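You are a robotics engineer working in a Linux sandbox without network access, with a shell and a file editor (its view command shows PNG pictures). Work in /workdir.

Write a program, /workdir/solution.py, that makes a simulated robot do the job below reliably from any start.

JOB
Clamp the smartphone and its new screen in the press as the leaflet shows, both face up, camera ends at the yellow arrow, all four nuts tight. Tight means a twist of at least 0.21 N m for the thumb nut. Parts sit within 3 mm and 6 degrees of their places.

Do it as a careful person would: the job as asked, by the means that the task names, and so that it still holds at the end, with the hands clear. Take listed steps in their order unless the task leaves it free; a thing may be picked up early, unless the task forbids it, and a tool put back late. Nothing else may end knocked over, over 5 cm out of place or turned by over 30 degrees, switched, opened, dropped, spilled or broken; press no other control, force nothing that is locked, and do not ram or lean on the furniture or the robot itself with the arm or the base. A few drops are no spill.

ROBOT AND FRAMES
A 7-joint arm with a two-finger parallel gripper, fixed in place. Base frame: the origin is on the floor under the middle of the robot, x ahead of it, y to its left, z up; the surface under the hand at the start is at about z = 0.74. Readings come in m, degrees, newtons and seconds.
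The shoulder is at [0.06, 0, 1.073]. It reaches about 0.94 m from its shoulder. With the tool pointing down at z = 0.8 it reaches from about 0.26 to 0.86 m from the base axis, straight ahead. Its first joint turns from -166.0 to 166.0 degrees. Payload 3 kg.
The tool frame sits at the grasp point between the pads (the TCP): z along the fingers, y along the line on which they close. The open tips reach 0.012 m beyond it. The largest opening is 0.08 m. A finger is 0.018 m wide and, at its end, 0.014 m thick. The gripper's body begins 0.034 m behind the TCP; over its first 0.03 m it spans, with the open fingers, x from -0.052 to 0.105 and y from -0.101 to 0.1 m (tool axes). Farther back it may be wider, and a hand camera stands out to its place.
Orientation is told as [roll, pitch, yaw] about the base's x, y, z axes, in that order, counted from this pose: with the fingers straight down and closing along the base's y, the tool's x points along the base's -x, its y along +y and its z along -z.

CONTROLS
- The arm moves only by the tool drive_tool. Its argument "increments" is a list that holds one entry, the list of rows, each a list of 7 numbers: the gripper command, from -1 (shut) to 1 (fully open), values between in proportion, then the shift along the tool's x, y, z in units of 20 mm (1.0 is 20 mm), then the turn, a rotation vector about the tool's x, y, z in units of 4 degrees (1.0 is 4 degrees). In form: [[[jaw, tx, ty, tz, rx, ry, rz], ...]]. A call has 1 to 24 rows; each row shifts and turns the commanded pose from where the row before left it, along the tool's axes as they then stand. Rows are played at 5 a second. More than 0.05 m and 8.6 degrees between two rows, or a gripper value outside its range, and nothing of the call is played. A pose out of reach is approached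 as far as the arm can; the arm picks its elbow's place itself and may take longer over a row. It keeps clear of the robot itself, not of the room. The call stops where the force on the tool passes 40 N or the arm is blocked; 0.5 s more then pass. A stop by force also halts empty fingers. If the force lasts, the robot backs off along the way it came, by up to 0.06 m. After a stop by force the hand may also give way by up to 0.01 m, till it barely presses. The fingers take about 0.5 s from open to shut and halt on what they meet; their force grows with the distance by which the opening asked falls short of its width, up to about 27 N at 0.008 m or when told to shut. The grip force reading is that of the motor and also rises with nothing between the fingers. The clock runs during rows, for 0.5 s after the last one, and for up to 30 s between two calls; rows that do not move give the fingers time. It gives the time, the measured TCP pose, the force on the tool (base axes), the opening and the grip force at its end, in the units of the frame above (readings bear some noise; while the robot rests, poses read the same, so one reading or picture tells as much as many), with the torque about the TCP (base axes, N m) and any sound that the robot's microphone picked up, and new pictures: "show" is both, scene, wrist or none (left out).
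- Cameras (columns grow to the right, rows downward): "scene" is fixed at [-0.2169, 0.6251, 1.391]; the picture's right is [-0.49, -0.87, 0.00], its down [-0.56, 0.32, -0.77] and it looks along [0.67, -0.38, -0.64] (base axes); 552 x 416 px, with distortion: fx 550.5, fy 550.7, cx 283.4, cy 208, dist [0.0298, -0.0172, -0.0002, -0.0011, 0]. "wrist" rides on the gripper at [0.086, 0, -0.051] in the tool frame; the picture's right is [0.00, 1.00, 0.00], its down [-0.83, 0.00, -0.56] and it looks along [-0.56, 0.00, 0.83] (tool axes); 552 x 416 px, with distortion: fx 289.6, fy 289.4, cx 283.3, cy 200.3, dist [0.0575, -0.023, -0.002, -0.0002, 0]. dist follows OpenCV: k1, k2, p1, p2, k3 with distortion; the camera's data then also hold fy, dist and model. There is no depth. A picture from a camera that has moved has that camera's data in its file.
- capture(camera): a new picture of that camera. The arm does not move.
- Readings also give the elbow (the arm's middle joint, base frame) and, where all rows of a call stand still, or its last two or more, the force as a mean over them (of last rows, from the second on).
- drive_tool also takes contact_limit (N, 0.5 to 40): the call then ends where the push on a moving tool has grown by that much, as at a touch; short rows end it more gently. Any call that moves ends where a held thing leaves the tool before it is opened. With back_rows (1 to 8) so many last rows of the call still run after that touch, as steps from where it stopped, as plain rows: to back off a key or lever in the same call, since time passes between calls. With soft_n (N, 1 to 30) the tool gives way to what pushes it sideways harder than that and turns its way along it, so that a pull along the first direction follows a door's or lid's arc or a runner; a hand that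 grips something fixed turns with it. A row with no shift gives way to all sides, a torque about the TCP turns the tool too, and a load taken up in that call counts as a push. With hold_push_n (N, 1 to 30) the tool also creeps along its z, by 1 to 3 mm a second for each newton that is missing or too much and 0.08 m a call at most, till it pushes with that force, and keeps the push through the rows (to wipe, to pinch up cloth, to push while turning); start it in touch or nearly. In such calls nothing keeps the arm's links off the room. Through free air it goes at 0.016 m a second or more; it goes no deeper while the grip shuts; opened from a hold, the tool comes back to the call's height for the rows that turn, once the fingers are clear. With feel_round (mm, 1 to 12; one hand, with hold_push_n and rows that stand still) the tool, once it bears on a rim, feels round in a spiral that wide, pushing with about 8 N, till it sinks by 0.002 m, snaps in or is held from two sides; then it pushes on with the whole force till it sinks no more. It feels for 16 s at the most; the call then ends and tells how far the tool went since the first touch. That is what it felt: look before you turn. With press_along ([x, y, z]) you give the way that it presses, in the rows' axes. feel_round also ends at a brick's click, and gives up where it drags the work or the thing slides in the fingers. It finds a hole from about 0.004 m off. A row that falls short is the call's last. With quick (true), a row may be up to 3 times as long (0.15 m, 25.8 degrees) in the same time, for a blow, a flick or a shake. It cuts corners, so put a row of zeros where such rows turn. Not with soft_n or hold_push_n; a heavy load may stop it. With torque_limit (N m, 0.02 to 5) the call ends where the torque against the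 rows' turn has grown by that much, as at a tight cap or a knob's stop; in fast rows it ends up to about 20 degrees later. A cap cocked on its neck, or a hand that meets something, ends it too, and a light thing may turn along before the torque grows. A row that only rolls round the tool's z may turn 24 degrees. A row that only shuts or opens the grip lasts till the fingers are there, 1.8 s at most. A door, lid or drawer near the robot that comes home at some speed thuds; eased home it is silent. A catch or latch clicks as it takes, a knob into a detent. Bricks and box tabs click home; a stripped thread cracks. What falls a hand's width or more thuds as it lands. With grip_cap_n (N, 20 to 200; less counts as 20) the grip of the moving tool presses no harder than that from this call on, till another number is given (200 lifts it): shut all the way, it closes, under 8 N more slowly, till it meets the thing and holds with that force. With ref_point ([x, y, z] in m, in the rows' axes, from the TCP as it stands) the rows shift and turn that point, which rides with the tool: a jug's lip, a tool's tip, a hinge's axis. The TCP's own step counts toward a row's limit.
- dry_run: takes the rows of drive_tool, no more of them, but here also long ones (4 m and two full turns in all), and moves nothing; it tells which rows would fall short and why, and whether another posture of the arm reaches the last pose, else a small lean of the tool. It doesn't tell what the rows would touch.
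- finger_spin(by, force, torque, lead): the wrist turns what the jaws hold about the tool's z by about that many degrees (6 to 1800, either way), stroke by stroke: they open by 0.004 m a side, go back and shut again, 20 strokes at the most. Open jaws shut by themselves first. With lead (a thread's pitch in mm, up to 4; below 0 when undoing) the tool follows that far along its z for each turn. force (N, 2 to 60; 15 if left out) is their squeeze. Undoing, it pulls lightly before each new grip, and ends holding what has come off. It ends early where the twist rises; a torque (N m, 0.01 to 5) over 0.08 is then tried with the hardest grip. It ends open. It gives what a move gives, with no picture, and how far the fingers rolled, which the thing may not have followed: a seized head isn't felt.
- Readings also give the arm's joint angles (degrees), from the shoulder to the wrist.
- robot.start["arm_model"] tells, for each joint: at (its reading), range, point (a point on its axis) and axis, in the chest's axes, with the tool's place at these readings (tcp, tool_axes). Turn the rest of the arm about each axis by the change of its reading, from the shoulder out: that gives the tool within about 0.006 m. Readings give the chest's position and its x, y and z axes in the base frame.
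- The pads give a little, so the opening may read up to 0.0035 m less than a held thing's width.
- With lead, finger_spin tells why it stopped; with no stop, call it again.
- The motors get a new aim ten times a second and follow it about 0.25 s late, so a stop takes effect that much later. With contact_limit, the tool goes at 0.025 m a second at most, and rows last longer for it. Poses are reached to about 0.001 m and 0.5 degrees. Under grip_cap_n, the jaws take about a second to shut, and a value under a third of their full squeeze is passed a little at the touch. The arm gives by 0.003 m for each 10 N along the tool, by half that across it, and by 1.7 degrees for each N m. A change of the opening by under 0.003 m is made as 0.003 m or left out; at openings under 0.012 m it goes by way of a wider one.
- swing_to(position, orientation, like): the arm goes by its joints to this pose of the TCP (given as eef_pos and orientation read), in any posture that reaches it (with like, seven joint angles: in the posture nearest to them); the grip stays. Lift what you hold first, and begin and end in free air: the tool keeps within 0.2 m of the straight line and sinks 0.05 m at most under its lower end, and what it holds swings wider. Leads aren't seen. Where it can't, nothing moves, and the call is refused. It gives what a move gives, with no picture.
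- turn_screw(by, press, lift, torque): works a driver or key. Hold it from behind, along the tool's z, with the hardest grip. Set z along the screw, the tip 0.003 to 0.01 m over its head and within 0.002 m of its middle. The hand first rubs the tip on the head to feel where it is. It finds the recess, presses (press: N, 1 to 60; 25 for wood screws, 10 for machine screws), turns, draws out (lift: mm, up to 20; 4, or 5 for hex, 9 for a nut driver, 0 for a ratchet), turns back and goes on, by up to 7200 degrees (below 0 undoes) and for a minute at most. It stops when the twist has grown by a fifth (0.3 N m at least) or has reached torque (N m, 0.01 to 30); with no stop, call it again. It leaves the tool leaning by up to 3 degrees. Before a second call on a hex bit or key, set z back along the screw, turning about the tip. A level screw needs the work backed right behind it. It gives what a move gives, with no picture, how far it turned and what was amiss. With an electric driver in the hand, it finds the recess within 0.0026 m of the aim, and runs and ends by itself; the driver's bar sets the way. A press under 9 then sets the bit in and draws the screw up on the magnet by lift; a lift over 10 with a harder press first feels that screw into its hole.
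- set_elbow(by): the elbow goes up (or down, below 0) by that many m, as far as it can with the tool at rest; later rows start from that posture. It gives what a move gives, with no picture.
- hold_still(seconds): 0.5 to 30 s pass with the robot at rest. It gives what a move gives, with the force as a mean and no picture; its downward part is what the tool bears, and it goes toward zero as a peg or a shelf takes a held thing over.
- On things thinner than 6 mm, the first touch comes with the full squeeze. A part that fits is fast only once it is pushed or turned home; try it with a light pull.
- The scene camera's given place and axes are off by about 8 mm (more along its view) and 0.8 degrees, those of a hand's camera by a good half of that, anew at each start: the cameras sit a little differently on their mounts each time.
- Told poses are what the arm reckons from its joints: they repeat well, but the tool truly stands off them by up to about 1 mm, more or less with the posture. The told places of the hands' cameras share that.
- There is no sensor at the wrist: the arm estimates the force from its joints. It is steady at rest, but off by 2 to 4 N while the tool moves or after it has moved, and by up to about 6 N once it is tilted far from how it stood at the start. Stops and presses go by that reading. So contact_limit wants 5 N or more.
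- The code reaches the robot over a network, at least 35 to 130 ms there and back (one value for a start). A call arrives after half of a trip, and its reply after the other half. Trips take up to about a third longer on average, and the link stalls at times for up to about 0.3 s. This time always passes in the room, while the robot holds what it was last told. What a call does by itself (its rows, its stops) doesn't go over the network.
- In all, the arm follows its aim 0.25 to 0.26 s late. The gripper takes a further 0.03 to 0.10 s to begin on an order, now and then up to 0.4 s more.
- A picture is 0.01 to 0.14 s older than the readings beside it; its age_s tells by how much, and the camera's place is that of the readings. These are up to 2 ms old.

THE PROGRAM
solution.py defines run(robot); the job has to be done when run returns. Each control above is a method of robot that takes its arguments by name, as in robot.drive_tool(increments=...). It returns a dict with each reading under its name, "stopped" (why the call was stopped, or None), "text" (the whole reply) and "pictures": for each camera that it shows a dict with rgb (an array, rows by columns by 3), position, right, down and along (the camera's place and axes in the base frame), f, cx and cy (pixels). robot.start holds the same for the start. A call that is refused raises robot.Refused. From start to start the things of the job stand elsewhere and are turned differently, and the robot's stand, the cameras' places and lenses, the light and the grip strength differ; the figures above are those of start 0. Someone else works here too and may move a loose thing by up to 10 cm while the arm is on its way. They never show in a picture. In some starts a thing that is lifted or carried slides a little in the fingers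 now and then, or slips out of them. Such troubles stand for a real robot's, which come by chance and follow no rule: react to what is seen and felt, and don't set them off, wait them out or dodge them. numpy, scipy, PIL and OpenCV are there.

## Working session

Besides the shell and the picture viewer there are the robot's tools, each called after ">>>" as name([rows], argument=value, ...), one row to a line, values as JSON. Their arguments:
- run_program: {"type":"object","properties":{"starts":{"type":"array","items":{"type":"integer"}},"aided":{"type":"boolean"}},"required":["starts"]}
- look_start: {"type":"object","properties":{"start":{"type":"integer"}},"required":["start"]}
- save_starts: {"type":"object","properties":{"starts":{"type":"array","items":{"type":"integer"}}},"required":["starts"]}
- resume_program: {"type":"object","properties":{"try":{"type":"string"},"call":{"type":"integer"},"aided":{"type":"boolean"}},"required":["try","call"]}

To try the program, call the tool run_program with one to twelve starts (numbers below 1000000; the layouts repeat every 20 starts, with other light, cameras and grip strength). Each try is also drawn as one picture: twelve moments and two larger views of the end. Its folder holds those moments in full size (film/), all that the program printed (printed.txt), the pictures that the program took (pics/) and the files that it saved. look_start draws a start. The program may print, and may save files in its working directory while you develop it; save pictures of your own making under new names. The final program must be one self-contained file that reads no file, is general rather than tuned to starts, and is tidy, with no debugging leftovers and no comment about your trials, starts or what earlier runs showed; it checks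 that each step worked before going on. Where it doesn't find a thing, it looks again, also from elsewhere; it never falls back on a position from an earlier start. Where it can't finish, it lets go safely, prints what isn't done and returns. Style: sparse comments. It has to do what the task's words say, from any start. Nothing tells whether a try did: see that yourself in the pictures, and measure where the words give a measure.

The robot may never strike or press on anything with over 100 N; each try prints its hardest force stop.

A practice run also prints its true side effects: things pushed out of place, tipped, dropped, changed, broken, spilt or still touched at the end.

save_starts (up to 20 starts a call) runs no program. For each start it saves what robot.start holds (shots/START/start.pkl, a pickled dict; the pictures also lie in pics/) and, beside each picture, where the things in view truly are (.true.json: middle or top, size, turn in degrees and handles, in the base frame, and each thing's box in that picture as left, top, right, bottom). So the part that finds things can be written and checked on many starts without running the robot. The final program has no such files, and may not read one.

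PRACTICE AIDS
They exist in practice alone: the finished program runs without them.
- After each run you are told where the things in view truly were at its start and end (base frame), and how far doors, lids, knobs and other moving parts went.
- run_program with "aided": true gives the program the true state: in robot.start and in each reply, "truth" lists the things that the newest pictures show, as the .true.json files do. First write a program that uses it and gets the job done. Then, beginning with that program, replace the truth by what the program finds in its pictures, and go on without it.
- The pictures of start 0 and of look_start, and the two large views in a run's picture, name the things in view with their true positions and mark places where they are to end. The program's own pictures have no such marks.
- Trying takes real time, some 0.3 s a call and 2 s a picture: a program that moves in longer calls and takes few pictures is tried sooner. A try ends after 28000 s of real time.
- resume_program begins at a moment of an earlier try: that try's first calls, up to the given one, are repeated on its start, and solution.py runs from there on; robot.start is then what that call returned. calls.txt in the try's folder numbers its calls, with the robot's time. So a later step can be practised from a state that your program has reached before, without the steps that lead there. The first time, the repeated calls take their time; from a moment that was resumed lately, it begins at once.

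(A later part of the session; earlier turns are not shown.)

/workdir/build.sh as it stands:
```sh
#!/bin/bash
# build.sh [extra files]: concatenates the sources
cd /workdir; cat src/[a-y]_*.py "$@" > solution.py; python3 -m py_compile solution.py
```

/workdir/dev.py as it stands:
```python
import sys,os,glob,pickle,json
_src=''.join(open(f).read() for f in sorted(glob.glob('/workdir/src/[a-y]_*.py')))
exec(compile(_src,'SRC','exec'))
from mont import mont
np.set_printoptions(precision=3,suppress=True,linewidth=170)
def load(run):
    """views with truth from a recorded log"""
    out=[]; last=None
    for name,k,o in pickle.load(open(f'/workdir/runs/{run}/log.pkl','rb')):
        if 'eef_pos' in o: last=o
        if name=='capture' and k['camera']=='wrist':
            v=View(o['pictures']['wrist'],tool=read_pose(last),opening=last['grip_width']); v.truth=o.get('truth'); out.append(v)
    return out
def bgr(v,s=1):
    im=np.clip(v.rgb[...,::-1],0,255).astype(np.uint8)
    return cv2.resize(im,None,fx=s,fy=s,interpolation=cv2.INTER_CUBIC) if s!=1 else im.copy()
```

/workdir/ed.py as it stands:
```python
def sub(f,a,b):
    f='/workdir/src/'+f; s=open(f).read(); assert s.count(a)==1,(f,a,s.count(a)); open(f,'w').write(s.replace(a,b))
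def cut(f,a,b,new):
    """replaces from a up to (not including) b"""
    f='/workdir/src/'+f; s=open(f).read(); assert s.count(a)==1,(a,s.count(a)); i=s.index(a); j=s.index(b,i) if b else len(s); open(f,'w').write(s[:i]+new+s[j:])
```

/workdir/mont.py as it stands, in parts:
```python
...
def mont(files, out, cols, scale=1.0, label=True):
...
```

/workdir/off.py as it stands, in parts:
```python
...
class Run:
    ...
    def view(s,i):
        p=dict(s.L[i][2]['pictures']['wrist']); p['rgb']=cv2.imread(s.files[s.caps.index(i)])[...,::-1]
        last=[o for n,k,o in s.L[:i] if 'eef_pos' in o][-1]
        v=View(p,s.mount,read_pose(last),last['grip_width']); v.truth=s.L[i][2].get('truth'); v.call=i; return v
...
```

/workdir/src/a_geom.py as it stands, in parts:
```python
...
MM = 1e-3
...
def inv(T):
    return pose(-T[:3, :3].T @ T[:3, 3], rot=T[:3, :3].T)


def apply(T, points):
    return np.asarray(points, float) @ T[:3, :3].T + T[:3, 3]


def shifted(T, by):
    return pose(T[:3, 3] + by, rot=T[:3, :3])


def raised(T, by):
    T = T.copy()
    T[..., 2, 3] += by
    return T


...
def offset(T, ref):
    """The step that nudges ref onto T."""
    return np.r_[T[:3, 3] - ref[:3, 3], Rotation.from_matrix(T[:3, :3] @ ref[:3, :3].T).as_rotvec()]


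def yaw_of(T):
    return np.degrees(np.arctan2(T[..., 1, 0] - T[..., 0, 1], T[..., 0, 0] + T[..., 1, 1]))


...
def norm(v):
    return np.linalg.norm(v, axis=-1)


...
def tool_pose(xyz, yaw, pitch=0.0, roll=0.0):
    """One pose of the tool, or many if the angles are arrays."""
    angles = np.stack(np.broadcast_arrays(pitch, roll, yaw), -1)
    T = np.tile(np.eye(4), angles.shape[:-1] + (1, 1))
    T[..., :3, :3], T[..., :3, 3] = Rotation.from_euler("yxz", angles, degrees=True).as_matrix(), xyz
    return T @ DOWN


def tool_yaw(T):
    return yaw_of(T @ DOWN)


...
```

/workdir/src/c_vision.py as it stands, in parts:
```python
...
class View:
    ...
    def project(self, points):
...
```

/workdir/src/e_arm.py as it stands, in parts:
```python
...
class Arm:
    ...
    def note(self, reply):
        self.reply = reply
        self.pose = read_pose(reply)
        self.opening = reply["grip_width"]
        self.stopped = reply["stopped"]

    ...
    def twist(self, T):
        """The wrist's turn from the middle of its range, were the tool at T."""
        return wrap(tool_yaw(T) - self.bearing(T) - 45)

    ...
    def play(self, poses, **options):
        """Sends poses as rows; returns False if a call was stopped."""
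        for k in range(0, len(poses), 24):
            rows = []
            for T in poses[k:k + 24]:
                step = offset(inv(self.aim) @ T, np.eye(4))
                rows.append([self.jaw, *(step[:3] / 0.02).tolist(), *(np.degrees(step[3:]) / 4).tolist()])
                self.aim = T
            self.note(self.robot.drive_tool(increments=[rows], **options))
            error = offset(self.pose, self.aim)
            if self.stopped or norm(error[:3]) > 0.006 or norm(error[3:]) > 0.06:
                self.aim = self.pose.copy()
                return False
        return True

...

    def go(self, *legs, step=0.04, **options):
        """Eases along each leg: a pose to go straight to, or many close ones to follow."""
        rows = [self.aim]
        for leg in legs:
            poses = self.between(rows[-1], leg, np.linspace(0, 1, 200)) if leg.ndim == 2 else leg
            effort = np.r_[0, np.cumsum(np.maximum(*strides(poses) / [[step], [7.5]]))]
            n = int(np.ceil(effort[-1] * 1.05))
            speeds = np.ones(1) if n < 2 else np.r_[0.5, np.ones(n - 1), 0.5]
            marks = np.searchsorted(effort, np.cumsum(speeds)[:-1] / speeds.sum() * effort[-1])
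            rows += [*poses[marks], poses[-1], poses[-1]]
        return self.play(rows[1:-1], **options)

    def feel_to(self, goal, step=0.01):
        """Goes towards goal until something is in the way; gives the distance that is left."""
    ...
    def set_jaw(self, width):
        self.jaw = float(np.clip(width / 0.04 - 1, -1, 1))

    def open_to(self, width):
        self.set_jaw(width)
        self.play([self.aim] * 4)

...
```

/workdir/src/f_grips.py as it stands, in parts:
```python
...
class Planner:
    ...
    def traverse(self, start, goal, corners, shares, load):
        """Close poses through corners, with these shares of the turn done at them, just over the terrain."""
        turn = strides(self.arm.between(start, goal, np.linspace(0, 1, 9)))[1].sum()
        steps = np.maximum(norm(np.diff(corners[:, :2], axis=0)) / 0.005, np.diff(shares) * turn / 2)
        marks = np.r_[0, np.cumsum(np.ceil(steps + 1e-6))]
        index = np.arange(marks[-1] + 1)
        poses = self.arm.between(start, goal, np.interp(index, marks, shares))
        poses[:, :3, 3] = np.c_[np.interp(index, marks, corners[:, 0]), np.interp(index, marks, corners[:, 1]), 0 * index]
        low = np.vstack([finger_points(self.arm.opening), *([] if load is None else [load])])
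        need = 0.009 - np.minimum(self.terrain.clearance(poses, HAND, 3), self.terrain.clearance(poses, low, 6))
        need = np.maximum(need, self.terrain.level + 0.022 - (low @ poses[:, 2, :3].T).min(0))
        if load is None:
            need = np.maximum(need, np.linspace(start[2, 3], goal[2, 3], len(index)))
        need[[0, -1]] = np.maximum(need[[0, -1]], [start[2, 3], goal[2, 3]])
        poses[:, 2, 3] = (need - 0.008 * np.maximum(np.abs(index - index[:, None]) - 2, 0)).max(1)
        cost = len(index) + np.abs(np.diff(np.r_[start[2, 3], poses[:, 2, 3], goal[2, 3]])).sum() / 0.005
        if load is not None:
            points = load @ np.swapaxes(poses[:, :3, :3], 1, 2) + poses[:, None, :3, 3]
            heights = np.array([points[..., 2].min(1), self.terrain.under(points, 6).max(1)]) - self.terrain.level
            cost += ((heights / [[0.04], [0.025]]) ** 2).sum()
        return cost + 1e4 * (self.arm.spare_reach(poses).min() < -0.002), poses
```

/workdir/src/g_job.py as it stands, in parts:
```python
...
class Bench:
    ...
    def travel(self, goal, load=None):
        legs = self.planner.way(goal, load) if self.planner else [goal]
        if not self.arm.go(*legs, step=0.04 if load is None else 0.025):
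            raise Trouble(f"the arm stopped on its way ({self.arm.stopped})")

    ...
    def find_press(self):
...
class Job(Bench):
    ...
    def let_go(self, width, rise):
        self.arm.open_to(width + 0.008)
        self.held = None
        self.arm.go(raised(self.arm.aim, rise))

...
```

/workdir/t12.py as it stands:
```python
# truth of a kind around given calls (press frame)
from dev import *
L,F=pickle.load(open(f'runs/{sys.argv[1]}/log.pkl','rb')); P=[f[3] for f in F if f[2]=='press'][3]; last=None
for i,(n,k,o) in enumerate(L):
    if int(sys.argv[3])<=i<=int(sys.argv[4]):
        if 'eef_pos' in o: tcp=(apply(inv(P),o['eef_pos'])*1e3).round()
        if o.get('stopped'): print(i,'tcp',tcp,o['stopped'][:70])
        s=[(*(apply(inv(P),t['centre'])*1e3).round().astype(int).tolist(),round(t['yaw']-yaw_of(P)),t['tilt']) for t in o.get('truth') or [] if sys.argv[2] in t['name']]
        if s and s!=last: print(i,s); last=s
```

>>> run_program(starts=[69,58,59,56,53,54], aided=true)

```text
start 69: the program ran to its end; ended at 484 s after 196 calls; force stops 0; side effects: none; picture: runs/021_start69/film.png
truly, at the start (base frame, m): end fence middle [0.587, -0.004, 0.75], turned 82.0 degrees; end fence middle [0.557, -0.195, 0.75], turned -67.0 degrees; red silicone pad middle [0.805, 0.127, 0.753], turned -90.0 degrees; open smartphone middle [0.716, 0.128, 0.754], turned -90.0 degrees; new screen middle [0.627, 0.128, 0.752], turned -90.0 degrees; green foam pad middle [0.783, -0.35, 0.753], turned -90.0 degrees; pressure block middle [0.694, -0.35, 0.755], turned -90.0 degrees; clamp bar middle [0.479, 0.004, 0.745], turned 4.0 degrees; clamp bar middle [0.542, -0.09, 0.745], turned 91.0 degrees; washer middle [0.545, 0.192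, 0.752], turned -90.0 degrees; washer middle [0.545, 0.15, 0.752], turned -90.0 degrees; washer middle [0.545, 0.108, 0.752], turned -90.0 degrees; washer middle [0.545, 0.066, 0.752], turned -90.0 degrees; thumb nut middle [0.588, -0.333, 0.751], turned 73.0 degrees; thumb nut middle [0.605, -0.384, 0.751], turned -90.0 degrees; thumb nut middle [0.487, -0.305, 0.75], turned 133.0 degrees
truly, at the end (base frame, m): end fence middle [0.718, -0.049, 0.766], turned 90.0 degrees; end fence middle [0.642, -0.172, 0.764], turned 158.0 degrees; red silicone pad middle [0.805, 0.127, 0.753], turned -90.0 degrees; open smartphone middle [0.716, 0.128, 0.754], turned -90.0 degrees; new screen middle [0.627, 0.128, 0.752], turned -90.0 degrees; green foam pad middle [0.783, -0.35, 0.753], turned -90.0 degrees; pressure block middle [0.694, -0.35, 0.755], turned -90.0 degrees; clamp bar middle [0.479, 0.004, 0.745], turned 4.0 degrees; clamp bar middle [0.542, -0.09, 0.745], turned 91.0 degrees; washer middle [0.545, 0.192, 0.752], turned -90.0 degrees; washer middle [0.545, 0.15, 0.752], turned -90.0 degrees; washer middle [0.545, 0.108, 0.752], turned -90.0 degrees; washer middle [0.545, 0.066, 0.752], turned -90.0 degrees; thumb nut middle [0.588, -0.333, 0.751], turned 73.0 degrees; thumb nut middle [0.605, -0.384, 0.751], turned -90.0 degrees; thumb nut middle [0.487, -0.305, 0.75], turned 133.0 degrees
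Not done: fence, red pad, phone, screen, green pad, block, bar, bar, washer, washer, washer, washer, nut, nut, nut, nut, tightening the nuts. Reason: no fence was found.
troubles: [['50', 'the arm stopped on its way (stopped in row 11: th'], ['62', 'no fence was found'], ['82', 'no fence was found'], ['104', "the fence isn't where it was"], ['114', 'no fence was found'], ['134', 'no fence was found'], ['154', 'no fence was found'], ['174', 'no fence was found']]
calls 197 real 501 robot 484.2

start 58: the program ran to its end; ended at 444 s after 233 calls; force stops 0; side effects: none; picture: runs/021_start58/film.png
truly, at the start (base frame, m): end fence middle [0.467, 0.276, 0.75], turned 48.0 degrees; end fence middle [0.553, 0.235, 0.75], turned -81.0 degrees; red silicone pad middle [0.529, 0.67, 0.753], turned -43.0 degrees; open smartphone middle [0.468, 0.605, 0.754], turned -43.0 degrees; new screen middle [0.407, 0.54, 0.752], turned -43.0 degrees; green foam pad middle [0.837, 0.342, 0.753], turned -45.0 degrees; pressure block middle [0.774, 0.279, 0.755], turned -45.0 degrees; clamp bar middle [0.459, 0.362, 0.745], turned 39.0 degrees; clamp bar middle [0.55, 0.377, 0.745], turned -119.0 degrees; washer middle [0.305, 0.523, 0.752], turned -43.0 degrees; washer middle [0.336, 0.494, 0.752], turned -43.0 degrees; washer middle [0.366, 0.466, 0.752], turned -43.0 degrees; washer middle [0.397, 0.437, 0.752], turned -43.0 degrees; thumb nut middle [0.701, 0.265, 0.751], turned 152.0 degrees; thumb nut middle [0.827, 0.197, 0.747], turned -7.0 degrees; thumb nut middle [0.639, 0.192, 0.751], turned -45.0 degrees
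truly, at the end (base frame, m): end fence middle [0.671, 0.414, 0.766], turned -45.0 degrees; end fence middle [0.577, 0.508, 0.766], turned 135.0 degrees; red silicone pad middle [0.624, 0.46, 0.758], turned -45.0 degrees; open smartphone middle [0.624, 0.461, 0.763], turned -45.0 degrees; new screen middle [0.624, 0.461, 0.768], turned -45.0 degrees; green foam pad middle [0.837, 0.342, 0.753], turned -45.0 degrees; pressure block middle [0.774, 0.279, 0.755], turned -45.0 degrees; clamp bar middle [0.459, 0.362, 0.745], turned 39.0 degrees; clamp bar middle [0.55, 0.377, 0.745], turned -119.0 degrees; washer middle [0.305, 0.523, 0.752], turned -43.0 degrees; washer middle [0.336, 0.494, 0.752], turned -43.0 degrees; washer middle [0.366, 0.466, 0.752], turned -43.0 degrees; washer middle [0.397, 0.437, 0.752], turned -43.0 degrees; thumb nut middle [0.701, 0.265, 0.751], turned 152.0 degrees; thumb nut middle [0.827, 0.197, 0.747], turned -7.0 degrees; thumb nut middle [0.639, 0.192, 0.751], turned -45.0 degrees
Not done: green pad, block, bar, bar, washer, washer, washer, washer, nut, nut, nut, nut, tightening the nuts. Reason: the green pad lies where the hand can't get at it.
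troubles: [['25', "the fence isn't where it was"], ['137', "the green pad lies where the hand can't get at i"], ['151', "the green pad lies where the hand can't get at i"], ['165', "the green pad lies where the hand can't get at i"], ['179', "the green pad lies where the hand can't get at i"], ['193', "the green pad lies where the hand can't get at i"], ['207', "the green pad lies where the hand can't get at i"], ['221', "the green pad lies where the hand can't get at i"]]
calls 234 real 427 robot 444.2

start 59: the program ran to its end; ended at 647 s after 442 calls; force stops 0; side effects: none; picture: runs/021_start59/film.png
truly, at the start (base frame, m): end fence middle [0.133, 0.637, 0.75], turned 45.0 degrees; end fence middle [0.42, 0.339, 0.75], turned -138.0 degrees; red silicone pad middle [0.422, 0.717, 0.753], turned -45.0 degrees; open smartphone middle [0.359, 0.654, 0.754], turned -45.0 degrees; new screen middle [0.296, 0.591, 0.752], turned -45.0 degrees; green foam pad middle [0.786, 0.41, 0.753], turned -43.0 degrees; pressure block middle [0.726, 0.344, 0.755], turned -43.0 degrees; clamp bar middle [0.463, 0.395, 0.745], turned 54.0 degrees; clamp bar middle [0.466, 0.483, 0.745], turned -151.0 degrees; washer middle [0.194, 0.577, 0.752], turned -45.0 degrees; washer middle [0.223, 0.548, 0.752], turned -45.0 degrees; washer middle [0.253, 0.518, 0.752], turned -45.0 degrees; washer middle [0.283, 0.488, 0.752], turned -45.0 degrees; thumb nut middle [0.522, 0.407, 0.747], turned -132.0 degrees; thumb nut middle [0.666, 0.267, 0.751], turned -25.0 degrees; thumb nut middle [0.562, 0.345, 0.747], turned -64.0 degrees
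truly, at the end (base frame, m): end fence middle [0.599, 0.485, 0.766], turned -45.0 degrees; end fence middle [0.505, 0.579, 0.766], turned 135.0 degrees; red silicone pad middle [0.552, 0.531, 0.758], turned -45.0 degrees; open smartphone middle [0.552, 0.533, 0.763], turned -45.0 degrees; new screen middle [0.553, 0.531, 0.768], turned -45.0 degrees; green foam pad middle [0.552, 0.532, 0.771], turned -45.0 degrees; pressure block middle [0.552, 0.532, 0.777], turned -45.0 degrees; clamp bar middle [0.526, 0.558, 0.786], turned -45.0 degrees; clamp bar middle [0.58, 0.506, 0.786], turned 135.0 degrees; washer middle [0.614, 0.541, 0.792], turned -75.0 degrees; washer middle [0.561, 0.595, 0.792], turned -75.0 degrees; thumb nut middle [0.615, 0.54, 0.806], turned -134.0 degrees; thumb nut middle [0.561, 0.594, 0.806], turned 2.0 degrees; thumb nut middle [0.544, 0.47, 0.806], turned -64.0 degrees; thumb nut middle [0.491, 0.523, 0.806], turned 7.0 degrees; parts mat middle [0.701, 0.317, 0.745], turned -43.0 degrees
Done: the press is assembled, and the nuts take 0 N m.
troubles: [['113', 'the arm stopped on its way (stopped in row 20: t'], ['146', 'row 5 steps farther than a row can; nothing move'], ['169', "the green pad isn't where it was"]]
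calls 442 real 579 robot 646.9

start 56: the program ran to its end; ended at 535 s after 373 calls; force stops 0; side effects: none; picture: runs/021_start56/film.png
truly, at the start (base frame, m): end fence middle [0.198, 0.634, 0.75], turned 160.0 degrees; end fence middle [0.497, 0.256, 0.75], turned -58.0 degrees; red silicone pad middle [0.435, 0.644, 0.753], turned -43.0 degrees; open smartphone middle [0.374, 0.579, 0.754], turned -43.0 degrees; new screen middle [0.313, 0.514, 0.752], turned -43.0 degrees; green foam pad middle [0.777, 0.338, 0.753], turned -42.0 degrees; pressure block middle [0.718, 0.271, 0.755], turned -42.0 degrees; clamp bar middle [0.402, 0.316, 0.745], turned 12.0 degrees; clamp bar middle [0.477, 0.38, 0.745], turned 46.0 degrees; washer middle [0.211, 0.498, 0.752], turned -43.0 degrees; washer middle [0.242, 0.469, 0.752], turned -43.0 degrees; washer middle [0.272, 0.44, 0.752], turned -43.0 degrees; washer middle [0.303, 0.411, 0.752], turned -43.0 degrees; thumb nut middle [0.563, 0.306, 0.747], turned 91.0 degrees; thumb nut middle [0.688, 0.21, 0.751], turned 93.0 degrees; thumb nut middle [0.55, 0.186, 0.751], turned -47.0 degrees
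truly, at the end (base frame, m): end fence middle [0.506, 0.509, 0.766], turned 135.0 degrees; end fence middle [0.6, 0.415, 0.766], turned -45.0 degrees; red silicone pad middle [0.553, 0.461, 0.758], turned -45.0 degrees; open smartphone middle [0.553, 0.462, 0.763], turned -45.0 degrees; green foam pad middle [0.553, 0.461, 0.771], turned -45.0 degrees; pressure block middle [0.553, 0.462, 0.777], turned -45.0 degrees; clamp bar middle [0.526, 0.488, 0.786], turned -45.0 degrees; clamp bar middle [0.579, 0.434, 0.786], turned -45.0 degrees; washer middle [0.615, 0.469, 0.792], turned -75.0 degrees; washer middle [0.562, 0.523, 0.792], turned -43.0 degrees; thumb nut middle [0.561, 0.523, 0.806], turned 91.0 degrees; thumb nut middle [0.491, 0.453, 0.806], turned 122.0 degrees; thumb nut middle [0.615, 0.47, 0.806], turned -17.0 degrees; thumb nut middle [0.544, 0.399, 0.806], turned -73.0 degrees; parts mat middle [0.693, 0.244, 0.745], turned -42.0 degrees; leaflet middle [0.768, 0.593, 0.873], turned -42.0 degrees
Done: the press is assembled, and the nuts take 0 N m.
troubles: [['69', 'the arm stopped on its way (stopped in row 12: th']]
calls 374 real 499 robot 535.1

start 53: the program ran to its end; ended at 479 s after 373 calls; force stops 0; side effects: none; picture: runs/021_start53/film.png
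truly, at the start (base frame, m): end fence middle [0.174, 0.548, 0.75], turned -127.0 degrees; end fence middle [0.456, 0.135, 0.75], turned -35.0 degrees; red silicone pad middle [0.426, 0.558, 0.753], turned -51.0 degrees; open smartphone middle [0.357, 0.502, 0.754], turned -51.0 degrees; new screen middle [0.288, 0.446, 0.752], turned -51.0 degrees; green foam pad middle [0.748, 0.236, 0.753], turned -41.0 degrees; pressure block middle [0.69, 0.168, 0.755], turned -41.0 degrees; clamp bar middle [0.377, 0.206, 0.745], turned 17.0 degrees; clamp bar middle [0.428, 0.308, 0.745], turned 45.0 degrees; washer middle [0.185, 0.443, 0.752], turned -51.0 degrees; washer middle [0.211, 0.41, 0.752], turned -51.0 degrees; washer middle [0.238, 0.378, 0.752], turned -51.0 degrees; washer middle [0.264, 0.345, 0.752], turned -51.0 degrees; thumb nut middle [0.56, 0.203, 0.747], turned 25.0 degrees; thumb nut middle [0.614, 0.053, 0.751], turned -38.0 degrees; thumb nut middle [0.509, 0.051, 0.75], turned -52.0 degrees
truly, at the end (base frame, m): end fence middle [0.47, 0.402, 0.766], turned 135.0 degrees; end fence middle [0.564, 0.308, 0.766], turned -45.0 degrees; red silicone pad middle [0.517, 0.355, 0.758], turned -45.0 degrees; open smartphone middle [0.517, 0.355, 0.763], turned -45.0 degrees; new screen middle [0.517, 0.355, 0.768], turned -45.0 degrees; green foam pad middle [0.518, 0.355, 0.771], turned -45.0 degrees; pressure block middle [0.518, 0.355, 0.777], turned -45.0 degrees; clamp bar middle [0.492, 0.382, 0.786], turned -45.0 degrees; clamp bar middle [0.544, 0.329, 0.786], turned -45.0 degrees; washer middle [0.526, 0.417, 0.792], turned -82.0 degrees; washer middle [0.456, 0.346, 0.792], turned -81.0 degrees; washer middle [0.58, 0.364, 0.792],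 turned -81.0 degrees; washer middle [0.509, 0.292, 0.792], turned -81.0 degrees; thumb nut middle [0.526, 0.417, 0.806], turned 53.0 degrees; thumb nut middle [0.455, 0.346, 0.806], turned -14.0 degrees; thumb nut middle [0.58, 0.363, 0.806], turned -27.0 degrees
Done: the press is assembled, and the nuts take 0 N m.
troubles: []
calls 374 real 445 robot 479.3

start 54: the program ran to its end; ended at 705 s after 474 calls; force stops 1, the hardest at 67 N; side effects: none; picture: runs/021_start54/film.png
truly, at the start (base frame, m): end fence middle [0.144, 0.648, 0.75], turned 90.0 degrees; end fence middle [0.443, 0.267, 0.75], turned -45.0 degrees; red silicone pad middle [0.373, 0.645, 0.753], turned -50.0 degrees; open smartphone middle [0.305, 0.587, 0.754], turned -50.0 degrees; new screen middle [0.237, 0.529, 0.752], turned -50.0 degrees; green foam pad middle [0.672, 0.338, 0.753], turned -45.0 degrees; pressure block middle [0.609, 0.275, 0.755], turned -45.0 degrees; clamp bar middle [0.312, 0.308, 0.745], turned 60.0 degrees; clamp bar middle [0.389, 0.346, 0.745], turned 28.0 degrees; washer middle [0.134, 0.524, 0.752], turned -50.0 degrees; washer middle [0.161, 0.492, 0.752], turned -50.0 degrees; washer middle [0.189, 0.46, 0.752], turned -50.0 degrees; washer middle [0.216, 0.428, 0.752], turned -50.0 degrees; thumb nut middle [0.492, 0.247, 0.751], turned 122.0 degrees; thumb nut middle [0.592, 0.204, 0.751], turned 134.0 degrees; thumb nut middle [0.435, 0.173, 0.751], turned 1.0 degrees
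truly, at the end (base frame, m): end fence middle [0.53, 0.414, 0.766], turned -45.0 degrees; end fence middle [0.435, 0.509, 0.766], turned 135.0 degrees; red silicone pad middle [0.482, 0.462, 0.758], turned -45.0 degrees; open smartphone middle [0.482, 0.461, 0.763], turned -45.0 degrees; new screen middle [0.482, 0.462, 0.768], turned -45.0 degrees; green foam pad middle [0.484, 0.462, 0.771], turned -45.0 degrees; pressure block middle [0.483, 0.462, 0.777], turned -45.0 degrees; clamp bar middle [0.455, 0.489, 0.786], turned -45.0 degrees; clamp bar middle [0.509, 0.434, 0.786], turned -45.0 degrees; washer middle [0.42, 0.453, 0.792], turned -84.0 degrees; washer middle [0.491, 0.523, 0.792], turned -81.0 degrees; washer middle [0.544, 0.47, 0.792], turned -80.0 degrees; washer middle [0.473, 0.399, 0.792], turned -80.0 degrees; thumb nut middle [0.544, 0.47, 0.806], turned 123.0 degrees; thumb nut middle [0.491, 0.523, 0.806], turned 177.0 degrees; thumb nut middle [0.42, 0.453, 0.806], turned 30.0 degrees
Done: the press is assembled, and the nuts take 0 N m.
troubles: [['123', 'the arm stopped on its way (stopped in row 16: t'], ['145', "the screen wasn't gripped"], ['166', 'the arm stopped on its way (stopped in row 9: th'], ['380', "the nut isn't where it was"]]
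calls 475 real 640 robot 704.7
```

```bash
cd /workdir && for s in 59 54; do echo $s; grep -v -E "found|cal " runs/021_start$s/dev.txt | awk '$1>=108 && $1<=192' | grep -v -E " press " | cut -c1-190; done; python3 t12.py 021_start59 screen 108 150;  python3 t12.py 021_start59 green 140 190; python3 t12.py 021_start54 screen 118 190; python3 t12.py 021_start69 fence 45 70;  python3 t12.py 021_start56 red 65 90
```

```text
59
110 down None [-0.25 -0.68 -0.53  1.23 -1.24 -3.29]
111 shut 0.058 22.7
112 held <[295.6 590.1 751.1] yaw -45.0 tilt 0.1 sup 0.85 shown 0.93 paint 1.00> 0.058 [ 0.05  0.66 -0.03 -0.71 -1.46  0.39]
113 TROUBLE the arm stopped on its way (stopped in row 20: the held thing left the tool; the commanded pose is now the measured one)
125 == screen [ 0.9  71.    2.79  0.    0.    0.   11.21]
127 look <[552.8 531.  767. ] yaw -44.9 tilt 0.3 sup 0.91 shown 0.93 paint 1.00>
129 look <[552.7 530.9 766.8] yaw -44.9 tilt 0.1 sup 0.87 shown 0.93 paint 1.00>
131 down None [-0.23 -0.52 -2.76  0.   -2.47  0.42]
133 shut 0.0584 23.5
134 held <[552.6 530.6 767. ] yaw -45.0 tilt 0.2 sup 0.86 shown 0.94 paint 1.00> 0.0584 [ 0.14  0.32 -0.19 -1.32 -2.69  0.54]
136 held <[552.3 532.5 790.7] yaw -44.9 tilt 0.4 sup 0.80 shown 0.93 paint 1.00> 0.0584 [ 0.11  0.36 -0.17 -2.4  -1.99 -0.94]
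143 set 0.0086 [-1.    0.39  8.58 -4.23 -2.15 -2.67] True
146 seated <[552.8 531.4 766.9] yaw -45.0 tilt 0.2 sup 0.88 shown 1.00 paint 1.00> [ 0.71 -0.96  0.5   3.02 -3.1   0.16]
146 == green pad None
146 TROUBLE row 5 steps farther than a row can; nothing moved
147 view the arm stopped on its way (None)
156 == green pad None
158 look <[785.8 410.5 750.3] yaw -42.6 tilt 0.3 sup 0.98 shown 1.00 paint 1.00>
160 look <[785.8 410.5 750.3] yaw -42.6 tilt 0.3 sup 0.98 shown 1.00 paint 1.00>
160 slide [251.6   76.54  12.52 212.83  76.93  12.52]
166 == green pad [ 3.54 71.    5.   15.   -3.11 -0.   10.59]
169 look None
169 TROUBLE the green pad isn't where it was
179 == green pad None
181 look <[783.  416.5 750.2] yaw -38.3 tilt 0.3 sup 0.99 shown 1.00 paint 1.00>
183 look <[783.  416.5 750.2] yaw -38.3 tilt 0.3 sup 0.99 shown 1.00 paint 1.00>
183 slide [245.58  78.77  12.42 226.41  69.02  12.42]
188 == green pad [ 3.51 71.    5.   15.   -3.11  0.   10.59]
191 look <[778.3 420.2 750. ] yaw 143.0 tilt 0.2 sup 0.99 shown 1.00 paint 1.00>
54
110 set 0.0006 [ 0.1  -0.02  0.64  1.19 -1.14 -0.4 ] False
113 seated <[482.2 461.4 761.2] yaw -45.2 tilt 0.2 sup 0.84 shown 1.00 paint 1.00> [ 0.37 -0.17  0.21  2.15 -3.44 -4.19]
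113 == screen [ 0.24 71.    4.    0.    0.    0.   10.  ]
115 look <[237.2 529.1 752.7] yaw -49.6 tilt 0.1 sup 0.81 shown 1.00 paint 1.00>
117 look <[237.  529.1 752.5] yaw -49.6 tilt 0.2 sup 0.79 shown 1.00 paint 1.00>
120 down None [-0.5  -0.54 -0.17  1.53  3.59 -0.58]
121 shut 0.0577 36.4
122 held <[236.4 528.3 752.7] yaw -49.5 tilt 0.6 sup 0.82 shown 0.93 paint 1.00> 0.0577 [ 0.24  0.96 -0.2  -9.88 -4.69 -1.2 ]
123 TROUBLE the arm stopped on its way (stopped in row 16: the held thing left the tool; the commanded pose is now the measured one)
135 == screen [ 1.11 71.    2.41  0.    0.    0.   11.59]
137 look <[434.6 514.6 777.5] yaw -44.8 tilt 0.5 sup 0.80 shown 1.00 paint 1.00>
139 look <[434.5 514.5 777.6] yaw -44.8 tilt 0.2 sup 0.79 shown 1.00 paint 1.00>
141 down stopped in row 4: the force on the tool  [ 0.11  0.21 -0.63  1.22  3.71  0.63]
143 shut 0.0 22.3
145 TROUBLE the screen wasn't gripped
155 == screen [ 0.53 71.    3.61  0.    0.    0.   10.39]
157 look <[447.3 528.9 778.2] yaw -57.3 tilt 0.1 sup 0.79 shown 0.99 paint 1.00>
159 look <[447.3 528.8 777.5] yaw -57.4 tilt 0.2 sup 0.75 shown 0.99 paint 1.00>
162 down None [-0.18  0.49 -0.93 -2.41  0.53  0.94]
164 shut 0.0577 36.1
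165 held <[447.  528.7 777.9] yaw -57.4 tilt 0.3 sup 0.87 shown 0.93 paint 1.00> 0.0577 [-0.09  0.32 -0.36 -4.62 -2.65  0.63]
166 TROUBLE the arm stopped on its way (stopped in row 9: the held thing left the tool; the commanded pose is now the measured one)
178 == screen [ 0.81 71.    4.    0.    6.    0.   10.  ]
180 look <[470.8 478.7 774.9] yaw -49.2 tilt 4.8 sup 0.82 shown 1.00 paint 1.00>
182 look <[470.7 478.7 774.6] yaw -49.1 tilt 5.2 sup 0.81 shown 1.00 paint 1.00>
185 down None [-0.06  0.05  0.11 -3.68 -1.07 -3.34]
186 shut 0.0577 36.2
187 held <[470.3 478.4 774.8] yaw -49.1 tilt 5.2 sup 0.89 shown 0.93 paint 1.00> 0.0577 [ 0.01  0.54 -0.14  0.82 -0.23 -0.09]
189 held <[481.9 461.4 792. ] yaw -45.0 tilt 0.1 sup 0.84 shown 0.93 paint 1.00> 0.0577 [ 0.2  -0.08 -0.01  0.84 -0.36  0.39]
191 set 0.0035 [ 0.28 -0.28  3.51  1.26  2.75 -0.43] False
108 [(-222, -140, -3, 0, 0)]
111 [(-221, -140, -3, 0, 0)]
113 tcp [ 1.  1. 53.] stopped in row 20: the held thing left the tool; the commanded pose is
113 [(2, 0, 13, 0, 0)]
135 [(0, 0, 37, 0, 0)]
137 [(1, 1, 25, 0, 2)]
139 [(1, 0, 25, 0, 2)]
141 [(1, 0, 24, 0, 3)]
142 tcp [ 0. -0. 28.] stopped in row 4: the force on the tool changed by as much as was aske
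142 [(0, 1, 20, 0, 6)]
143 tcp [-1. -0. 29.] stopped in row 3: the force on the tool changed by as much as was aske
143 [(-1, 0, 21, 0, 7)]
144 [(2, 0, 13, 0, 0)]
140 [(252, 79, -2, 2, 0)]
142 tcp [ 0. -0. 28.] stopped in row 4: the force on the tool changed by as much as was aske
143 tcp [-1. -0. 29.] stopped in row 3: the force on the tool changed by as much as was aske
164 tcp [253.  76.  13.] stopped in row 6: the force on the tool changed by as much as was aske
165 [(246, 81, -2, 7, 0)]
186 tcp [247.  78.  13.] stopped in row 7: the force on the tool changed by as much as was aske
186 [(247, 82, -2, 7, 0)]
187 [(240, 81, -2, 8, 0)]
118 [(-219, -124, -6, -5, 0)]
121 [(-219, -125, -6, -5, 0)]
123 tcp [-44.   0.  77.] stopped in row 16: the held thing left the tool; the commanded pose is
123 [(-69, 6, 21, 0, 2)]
124 [(-69, 6, 20, 0, 0)]
141 tcp [-70.   5.  32.] stopped in row 4: the force on the tool changed by as much as was aske
141 [(-69, 5, 20, 0, 0)]
143 tcp [-70.   6.  34.] stopped in row 1: the force on the tool passed its limit at 67 N (the 
143 [(-71, 23, 20, -12, 0)]
144 [(-71, 24, 20, -12, 0)]
166 tcp [-3.  2. 59.] stopped in row 9: the held thing left the tool; the commanded pose is 
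166 [(-19, 6, 17, -4, 5)]
186 [(-19, 4, 17, -4, 5)]
188 [(2, 1, 34, 0, 0)]
190 [(2, 1, 22, 0, 0)]
45 [(-65, 0, 10, 180, 0), (82, -160, -6, 23, 0)]
48 [(-65, 0, 10, 180, 0), (81, -160, -6, 23, 0)]
50 tcp [ 75. -26.  53.] stopped in row 11: the held thing left the tool; the commanded pose is
50 [(-65, 0, 10, 180, 0), (58, -75, 7, 248, 90)]
65 [(-212, 46, -2, 2, 0)]
67 [(-213, 45, -2, 2, 1)]
69 tcp [-47.   1.  77.] stopped in row 12: the held thing left the tool; the commanded pose is
69 [(-67, 0, 23, 2, 1)]
70 [(-67, 0, 23, 2, 0)]
```

```bash
cd /workdir && cat > t13.py <<'E'
# crops round a thing in a run's pictures: run kind from to
from off import *
R=Run(sys.argv[1]); ims=[]; c=None
for i in R.caps:
    if i<int(sys.argv[3]) or i>int(sys.argv[4]): continue
    v=R.view(i)
    ts=[t for t in v.truth or [] if sys.argv[2] in t['name'] and t['tilt']>=int(sys.argv[5])]
    if not ts: continue
    t=ts[0]; c=np.array(t['centre']); px=v.project(c); r=int(0.06/norm(c-v.eye)*290)
    if not (0<px[0]<552 and 0<px[1]<416): continue
    im=cv2.getRectSubPix(bgr(v),(2*r,2*r),tuple(map(float,px))); im=cv2.resize(im,(300,300),interpolation=cv2.INTER_CUBIC); cv2.putText(im,str(i),(3,14),0,.5,(0,255,255),1); ims.append(im)
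print(t); mont(ims[:10],'v/a.png',5)
E
python3 t13.py 021_start69 fence 50 110 45
```

```text
{'name': 'end fence', 'centre': [0.642, -0.172, 0.764], 'size': [0.031, 0.076, 0.02], 'yaw': 158.0, 'tilt': 90, 'foot_top_z': [0.74, 0.788]}
```

View /workdir/v/a.png

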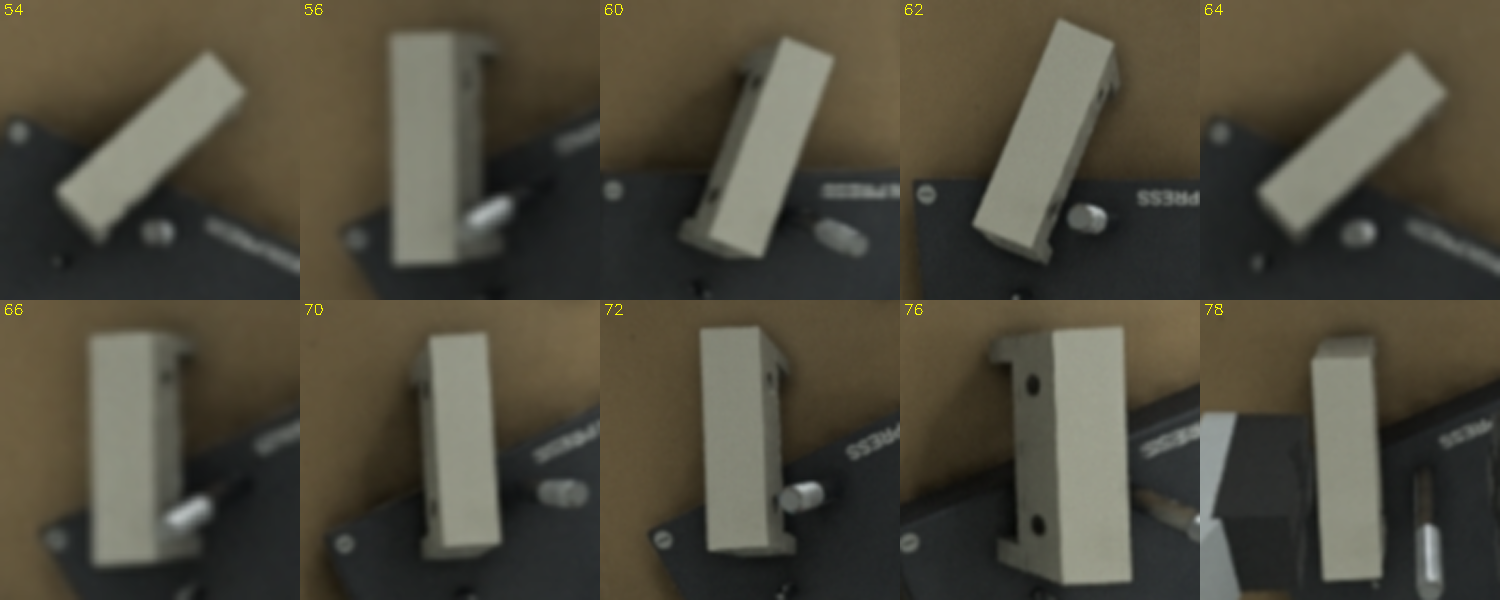

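```bash
cd /workdir && python3 - <<'E'
from ed import *
cut('e_arm.py','            rows = []\n            for T in poses[k','            error = offset(self.pose, self.aim)','''            aims = [self.aim, *poses[k:k + 24]]
            steps = [offset(inv(a) @ b, np.eye(4)) for a, b in zip(aims, aims[1:])]
            rows = [[self.jaw, *(s[:3] / 0.02).tolist(), *(np.degrees(s[3:]) / 4).tolist()] for s in steps]
            self.note(self.robot.drive_tool(increments=[rows], **options))
            self.aim = aims[-1]
''')
sub('e_arm.py','step=0.04, **options','step=0.038, **options')
sub('e_arm.py','np.linspace(0, 1, 200)','np.linspace(0, 1, 400)')
sub('g_job.py','step=0.04 if load is None else 0.025','step=0.038 if load is None else 0.025')
sub('f_grips.py','np.diff(shares) * turn / 2)','np.diff(shares) * turn / 1.4)')
sub('e_arm.py','[[step], [7.5]]','[[step], [7.2]]')
E
cat > x_res.py <<'E'


def resumed(robot, done=0):
    """a Job that goes on from a moment of an earlier try"""
    robot.start = dict(robot.start, pictures=robot.capture(camera="scene")["pictures"])
    J = Job(robot)
    J.arm.jaw = J.arm.opening / 0.04 - 1
    J.arm.open_to(max(J.arm.opening, 0.03)); J.arm.go(raised(J.arm.aim, 0.15)); J.arm.open_to(0.08)
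    for s in J.seats[:done]: s.done = True
    J.find_press()
    return J


def truth(J, kind, T):
    ts = [t for c in ("wrist", "scene") for t in J.robot.capture(camera=c)["truth"] if kind in t["name"]]
    t = min(ts, key=lambda t: norm(t["centre"] - T[:3, 3]))
    return (apply(inv(J.press), t["centre"]) * 1e3).round(), round(t["yaw"] - yaw_of(J.press)), t["tilt"]
E
cat > x_peek.py <<'E'


def dev_main(robot):
    J = resumed(robot, 1); arm = J.arm; P = J.press
    def at(x, y, z, yaw, pitch=0): return P @ tool_pose(np.array([x, y, z]) * MM, yaw, pitch)
    def best(x, y, z, yaw): return min((at(x, y, z, yaw + a) for a in (0, 180)), key=lambda T: abs(arm.twist(T)))
    T = best(58 + 8, -75 - 22, 24, 248 - 180 + 90 + 90)
    print(truth(J, "fence", T), tool_yaw(inv(P) @ T))
    T = best(58 + 8, -75 - 22, 24, 110)
    arm.set_jaw(0.04); arm.go(raised(T, 0.08)); arm.feel_to(T); arm.open_to(0); print(arm.opening)
    arm.go(raised(arm.aim, 0.05)); T = best(70, -190, 24, 90); arm.go(raised(T, 0.05)); arm.feel_to(raised(T, -0.02)); J.let_go(0.02, 0.05)
    c, yaw, tilt = truth(J, "fence", T); print(c, yaw, tilt)
    T = best(c[0] - 25, c[1], -16 + 26 + 12, 0)
    arm.set_jaw(0.05); arm.go(raised(T, 0.05)); arm.feel_to(T)
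    for k in range(6):
        arm.go(shifted(arm.aim, P[:3, 0] * 0.01), step=0.005); print(k, truth(J, "fence", T))
    arm.go(raised(arm.aim, 0.05))
E
./build.sh x_dev.py x_res.py x_peek.py
```

```text
(no output)
```

>>> resume_program(try="021_start69", call=50, aided=true)

```text
start 69: the program ran to its end; ended at 138 s after 52 calls; force stops 1, the hardest at 45 N; side effects: none; picture: runs/022_start69/film.png
truly, at the start (base frame, m): end fence middle [0.587, -0.004, 0.75], turned 82.0 degrees; end fence middle [0.557, -0.195, 0.75], turned -67.0 degrees; red silicone pad middle [0.805, 0.127, 0.753], turned -90.0 degrees; open smartphone middle [0.716, 0.128, 0.754], turned -90.0 degrees; new screen middle [0.627, 0.128, 0.752], turned -90.0 degrees; green foam pad middle [0.783, -0.35, 0.753], turned -90.0 degrees; pressure block middle [0.694, -0.35, 0.755], turned -90.0 degrees; clamp bar middle [0.479, 0.004, 0.745], turned 4.0 degrees; clamp bar middle [0.542, -0.09, 0.745], turned 91.0 degrees; washer middle [0.545, 0.192, 0.752], turned -90.0 degrees; washer middle [0.545, 0.15, 0.752], turned -90.0 degrees; washer middle [0.545, 0.108, 0.752], turned -90.0 degrees; washer middle [0.545, 0.066, 0.752], turned -90.0 degrees; thumb nut middle [0.588, -0.333, 0.751], turned 73.0 degrees; thumb nut middle [0.605, -0.384, 0.751], turned -90.0 degrees; thumb nut middle [0.487, -0.305, 0.75], turned 133.0 degrees
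truly, at the end (base frame, m): end fence middle [0.718, -0.049, 0.766], turned 90.0 degrees; end fence middle [0.651, -0.17, 0.764], turned 174.0 degrees; red silicone pad middle [0.805, 0.127, 0.753], turned -90.0 degrees; open smartphone middle [0.716, 0.128, 0.754], turned -90.0 degrees; new screen middle [0.627, 0.128, 0.752], turned -90.0 degrees; green foam pad middle [0.783, -0.35, 0.753], turned -90.0 degrees; pressure block middle [0.694, -0.35, 0.755], turned -90.0 degrees; clamp bar middle [0.479, 0.004, 0.745], turned 4.0 degrees; clamp bar middle [0.542, -0.09, 0.745], turned 91.0 degrees; washer middle [0.545, 0.192, 0.752], turned -90.0 degrees; washer middle [0.545, 0.15, 0.752], turned -90.0 degrees; washer middle [0.545, 0.108, 0.752], turned -90.0 degrees; washer middle [0.545, 0.066, 0.752], turned -90.0 degrees; thumb nut middle [0.588, -0.333, 0.751], turned 73.0 degrees; thumb nut middle [0.605, -0.384, 0.751], turned -90.0 degrees; thumb nut middle [0.487, -0.305, 0.75], turned 133.0 degrees
(array([ 57., -75.,  10.]), 248, 90) 67.99999999999997
0.0
[ 55. -66.  10.] 264 90
0 (array([ 55., -66.,  10.]), 264, 90)
1 (array([ 55., -66.,  10.]), 264, 90)
2 (array([ 55., -66.,  10.]), 264, 90)
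3 (array([ 55., -66.,  10.]), 264, 90)
4 (array([ 55., -66.,  10.]), 264, 90)
5 (array([ 55., -66.,  10.]), 264, 90)
troubles: []
calls 53 real 36 robot 138.3
```

```bash
cd /workdir && cat > x_peek.py <<'E'


def dev_main(robot):
    J = resumed(robot, 1); arm = J.arm; P = J.press
    def at(x, y, z, yaw, pitch=0): return P @ tool_pose(np.array([x, y, z]) * MM, yaw, pitch)
    def best(x, y, z, yaw): return min((at(x, y, z, yaw + a) for a in (0, 180)), key=lambda T: abs(arm.twist(T)))
    T = best(57 - 8, -75 - 20, 27, 68)
    arm.set_jaw(0.034); arm.go(raised(T, 0.08)); arm.feel_to(T); arm.open_to(0); print(arm.opening)
    if arm.opening < 0.01: return
    arm.go(raised(arm.aim, 0.05)); T = best(70, -190, 24, 90); arm.go(raised(T, 0.05)); arm.feel_to(raised(T, -0.02)); J.let_go(0.02, 0.05)
    c, yaw, tilt = truth(J, "fence", T); print(c, yaw, tilt)
    T = best(c[0] - 25, c[1], -16 + 26 + 12, 0)
    arm.set_jaw(0.05); arm.go(raised(T, 0.05)); arm.feel_to(T)
    for k in range(5):
        arm.go(shifted(arm.aim, P[:3, 0] * 0.01), step=0.005); print(k, truth(J, "fence", T))
    arm.go(raised(arm.aim, 0.05))
E
./build.sh x_dev.py x_res.py x_peek.py
```

```text
(no output)
```

>>> resume_program(try="021_start69", call=50, aided=true)

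```text
start 69: the program ran to its end; ended at 139 s after 46 calls; force stops 0; side effects: none; picture: runs/023_start69/film.png
truly, at the start (base frame, m): end fence middle [0.587, -0.004, 0.75], turned 82.0 degrees; end fence middle [0.557, -0.195, 0.75], turned -67.0 degrees; red silicone pad middle [0.805, 0.127, 0.753], turned -90.0 degrees; open smartphone middle [0.716, 0.128, 0.754], turned -90.0 degrees; new screen middle [0.627, 0.128, 0.752], turned -90.0 degrees; green foam pad middle [0.783, -0.35, 0.753], turned -90.0 degrees; pressure block middle [0.694, -0.35, 0.755], turned -90.0 degrees; clamp bar middle [0.479, 0.004, 0.745], turned 4.0 degrees; clamp bar middle [0.542, -0.09, 0.745], turned 91.0 degrees; washer middle [0.545, 0.192, 0.752], turned -90.0 degrees; washer middle [0.545, 0.15, 0.752], turned -90.0 degrees; washer middle [0.545, 0.108, 0.752], turned -90.0 degrees; washer middle [0.545, 0.066, 0.752], turned -90.0 degrees; thumb nut middle [0.588, -0.333, 0.751], turned 73.0 degrees; thumb nut middle [0.605, -0.384, 0.751], turned -90.0 degrees; thumb nut middle [0.487, -0.305, 0.75], turned 133.0 degrees
truly, at the end (base frame, m): end fence middle [0.718, -0.049, 0.766], turned 90.0 degrees; end fence middle [0.54, -0.229, 0.755], turned 90.0 degrees; red silicone pad middle [0.805, 0.127, 0.753], turned -90.0 degrees; open smartphone middle [0.716, 0.128, 0.754], turned -90.0 degrees; new screen middle [0.627, 0.128, 0.752], turned -90.0 degrees; green foam pad middle [0.783, -0.35, 0.753], turned -90.0 degrees; clamp bar middle [0.479, 0.004, 0.745], turned 4.0 degrees; clamp bar middle [0.542, -0.09, 0.745], turned 91.0 degrees; washer middle [0.545, 0.192, 0.752], turned -90.0 degrees; washer middle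 [0.545, 0.15, 0.752], turned -90.0 degrees; washer middle [0.545, 0.108, 0.752], turned -90.0 degrees; washer middle [0.545, 0.066, 0.752], turned -90.0 degrees; thumb nut middle [0.487, -0.305, 0.75], turned 133.0 degrees; thumb nut middle [0.465, -0.365, 0.747], turned 12.0 degrees; parts mat middle [0.657, -0.35, 0.745], turned -90.0 degrees; parts mat middle [0.679, 0.128, 0.745], turned -90.0 degrees
0.0191
[  70. -177.    0.] 179 90
0 (array([  74., -177.,    0.]), 180, 90)
1 (array([  84., -177.,    0.]), -70, 90)
2 (array([  94., -177.,    0.]), 180, 90)
3 (array([ 104., -177.,    0.]), 180, 90)
4 (array([ 114., -177.,    0.]), 180, 90)
troubles: []
calls 47 real 37 robot 138.5
```

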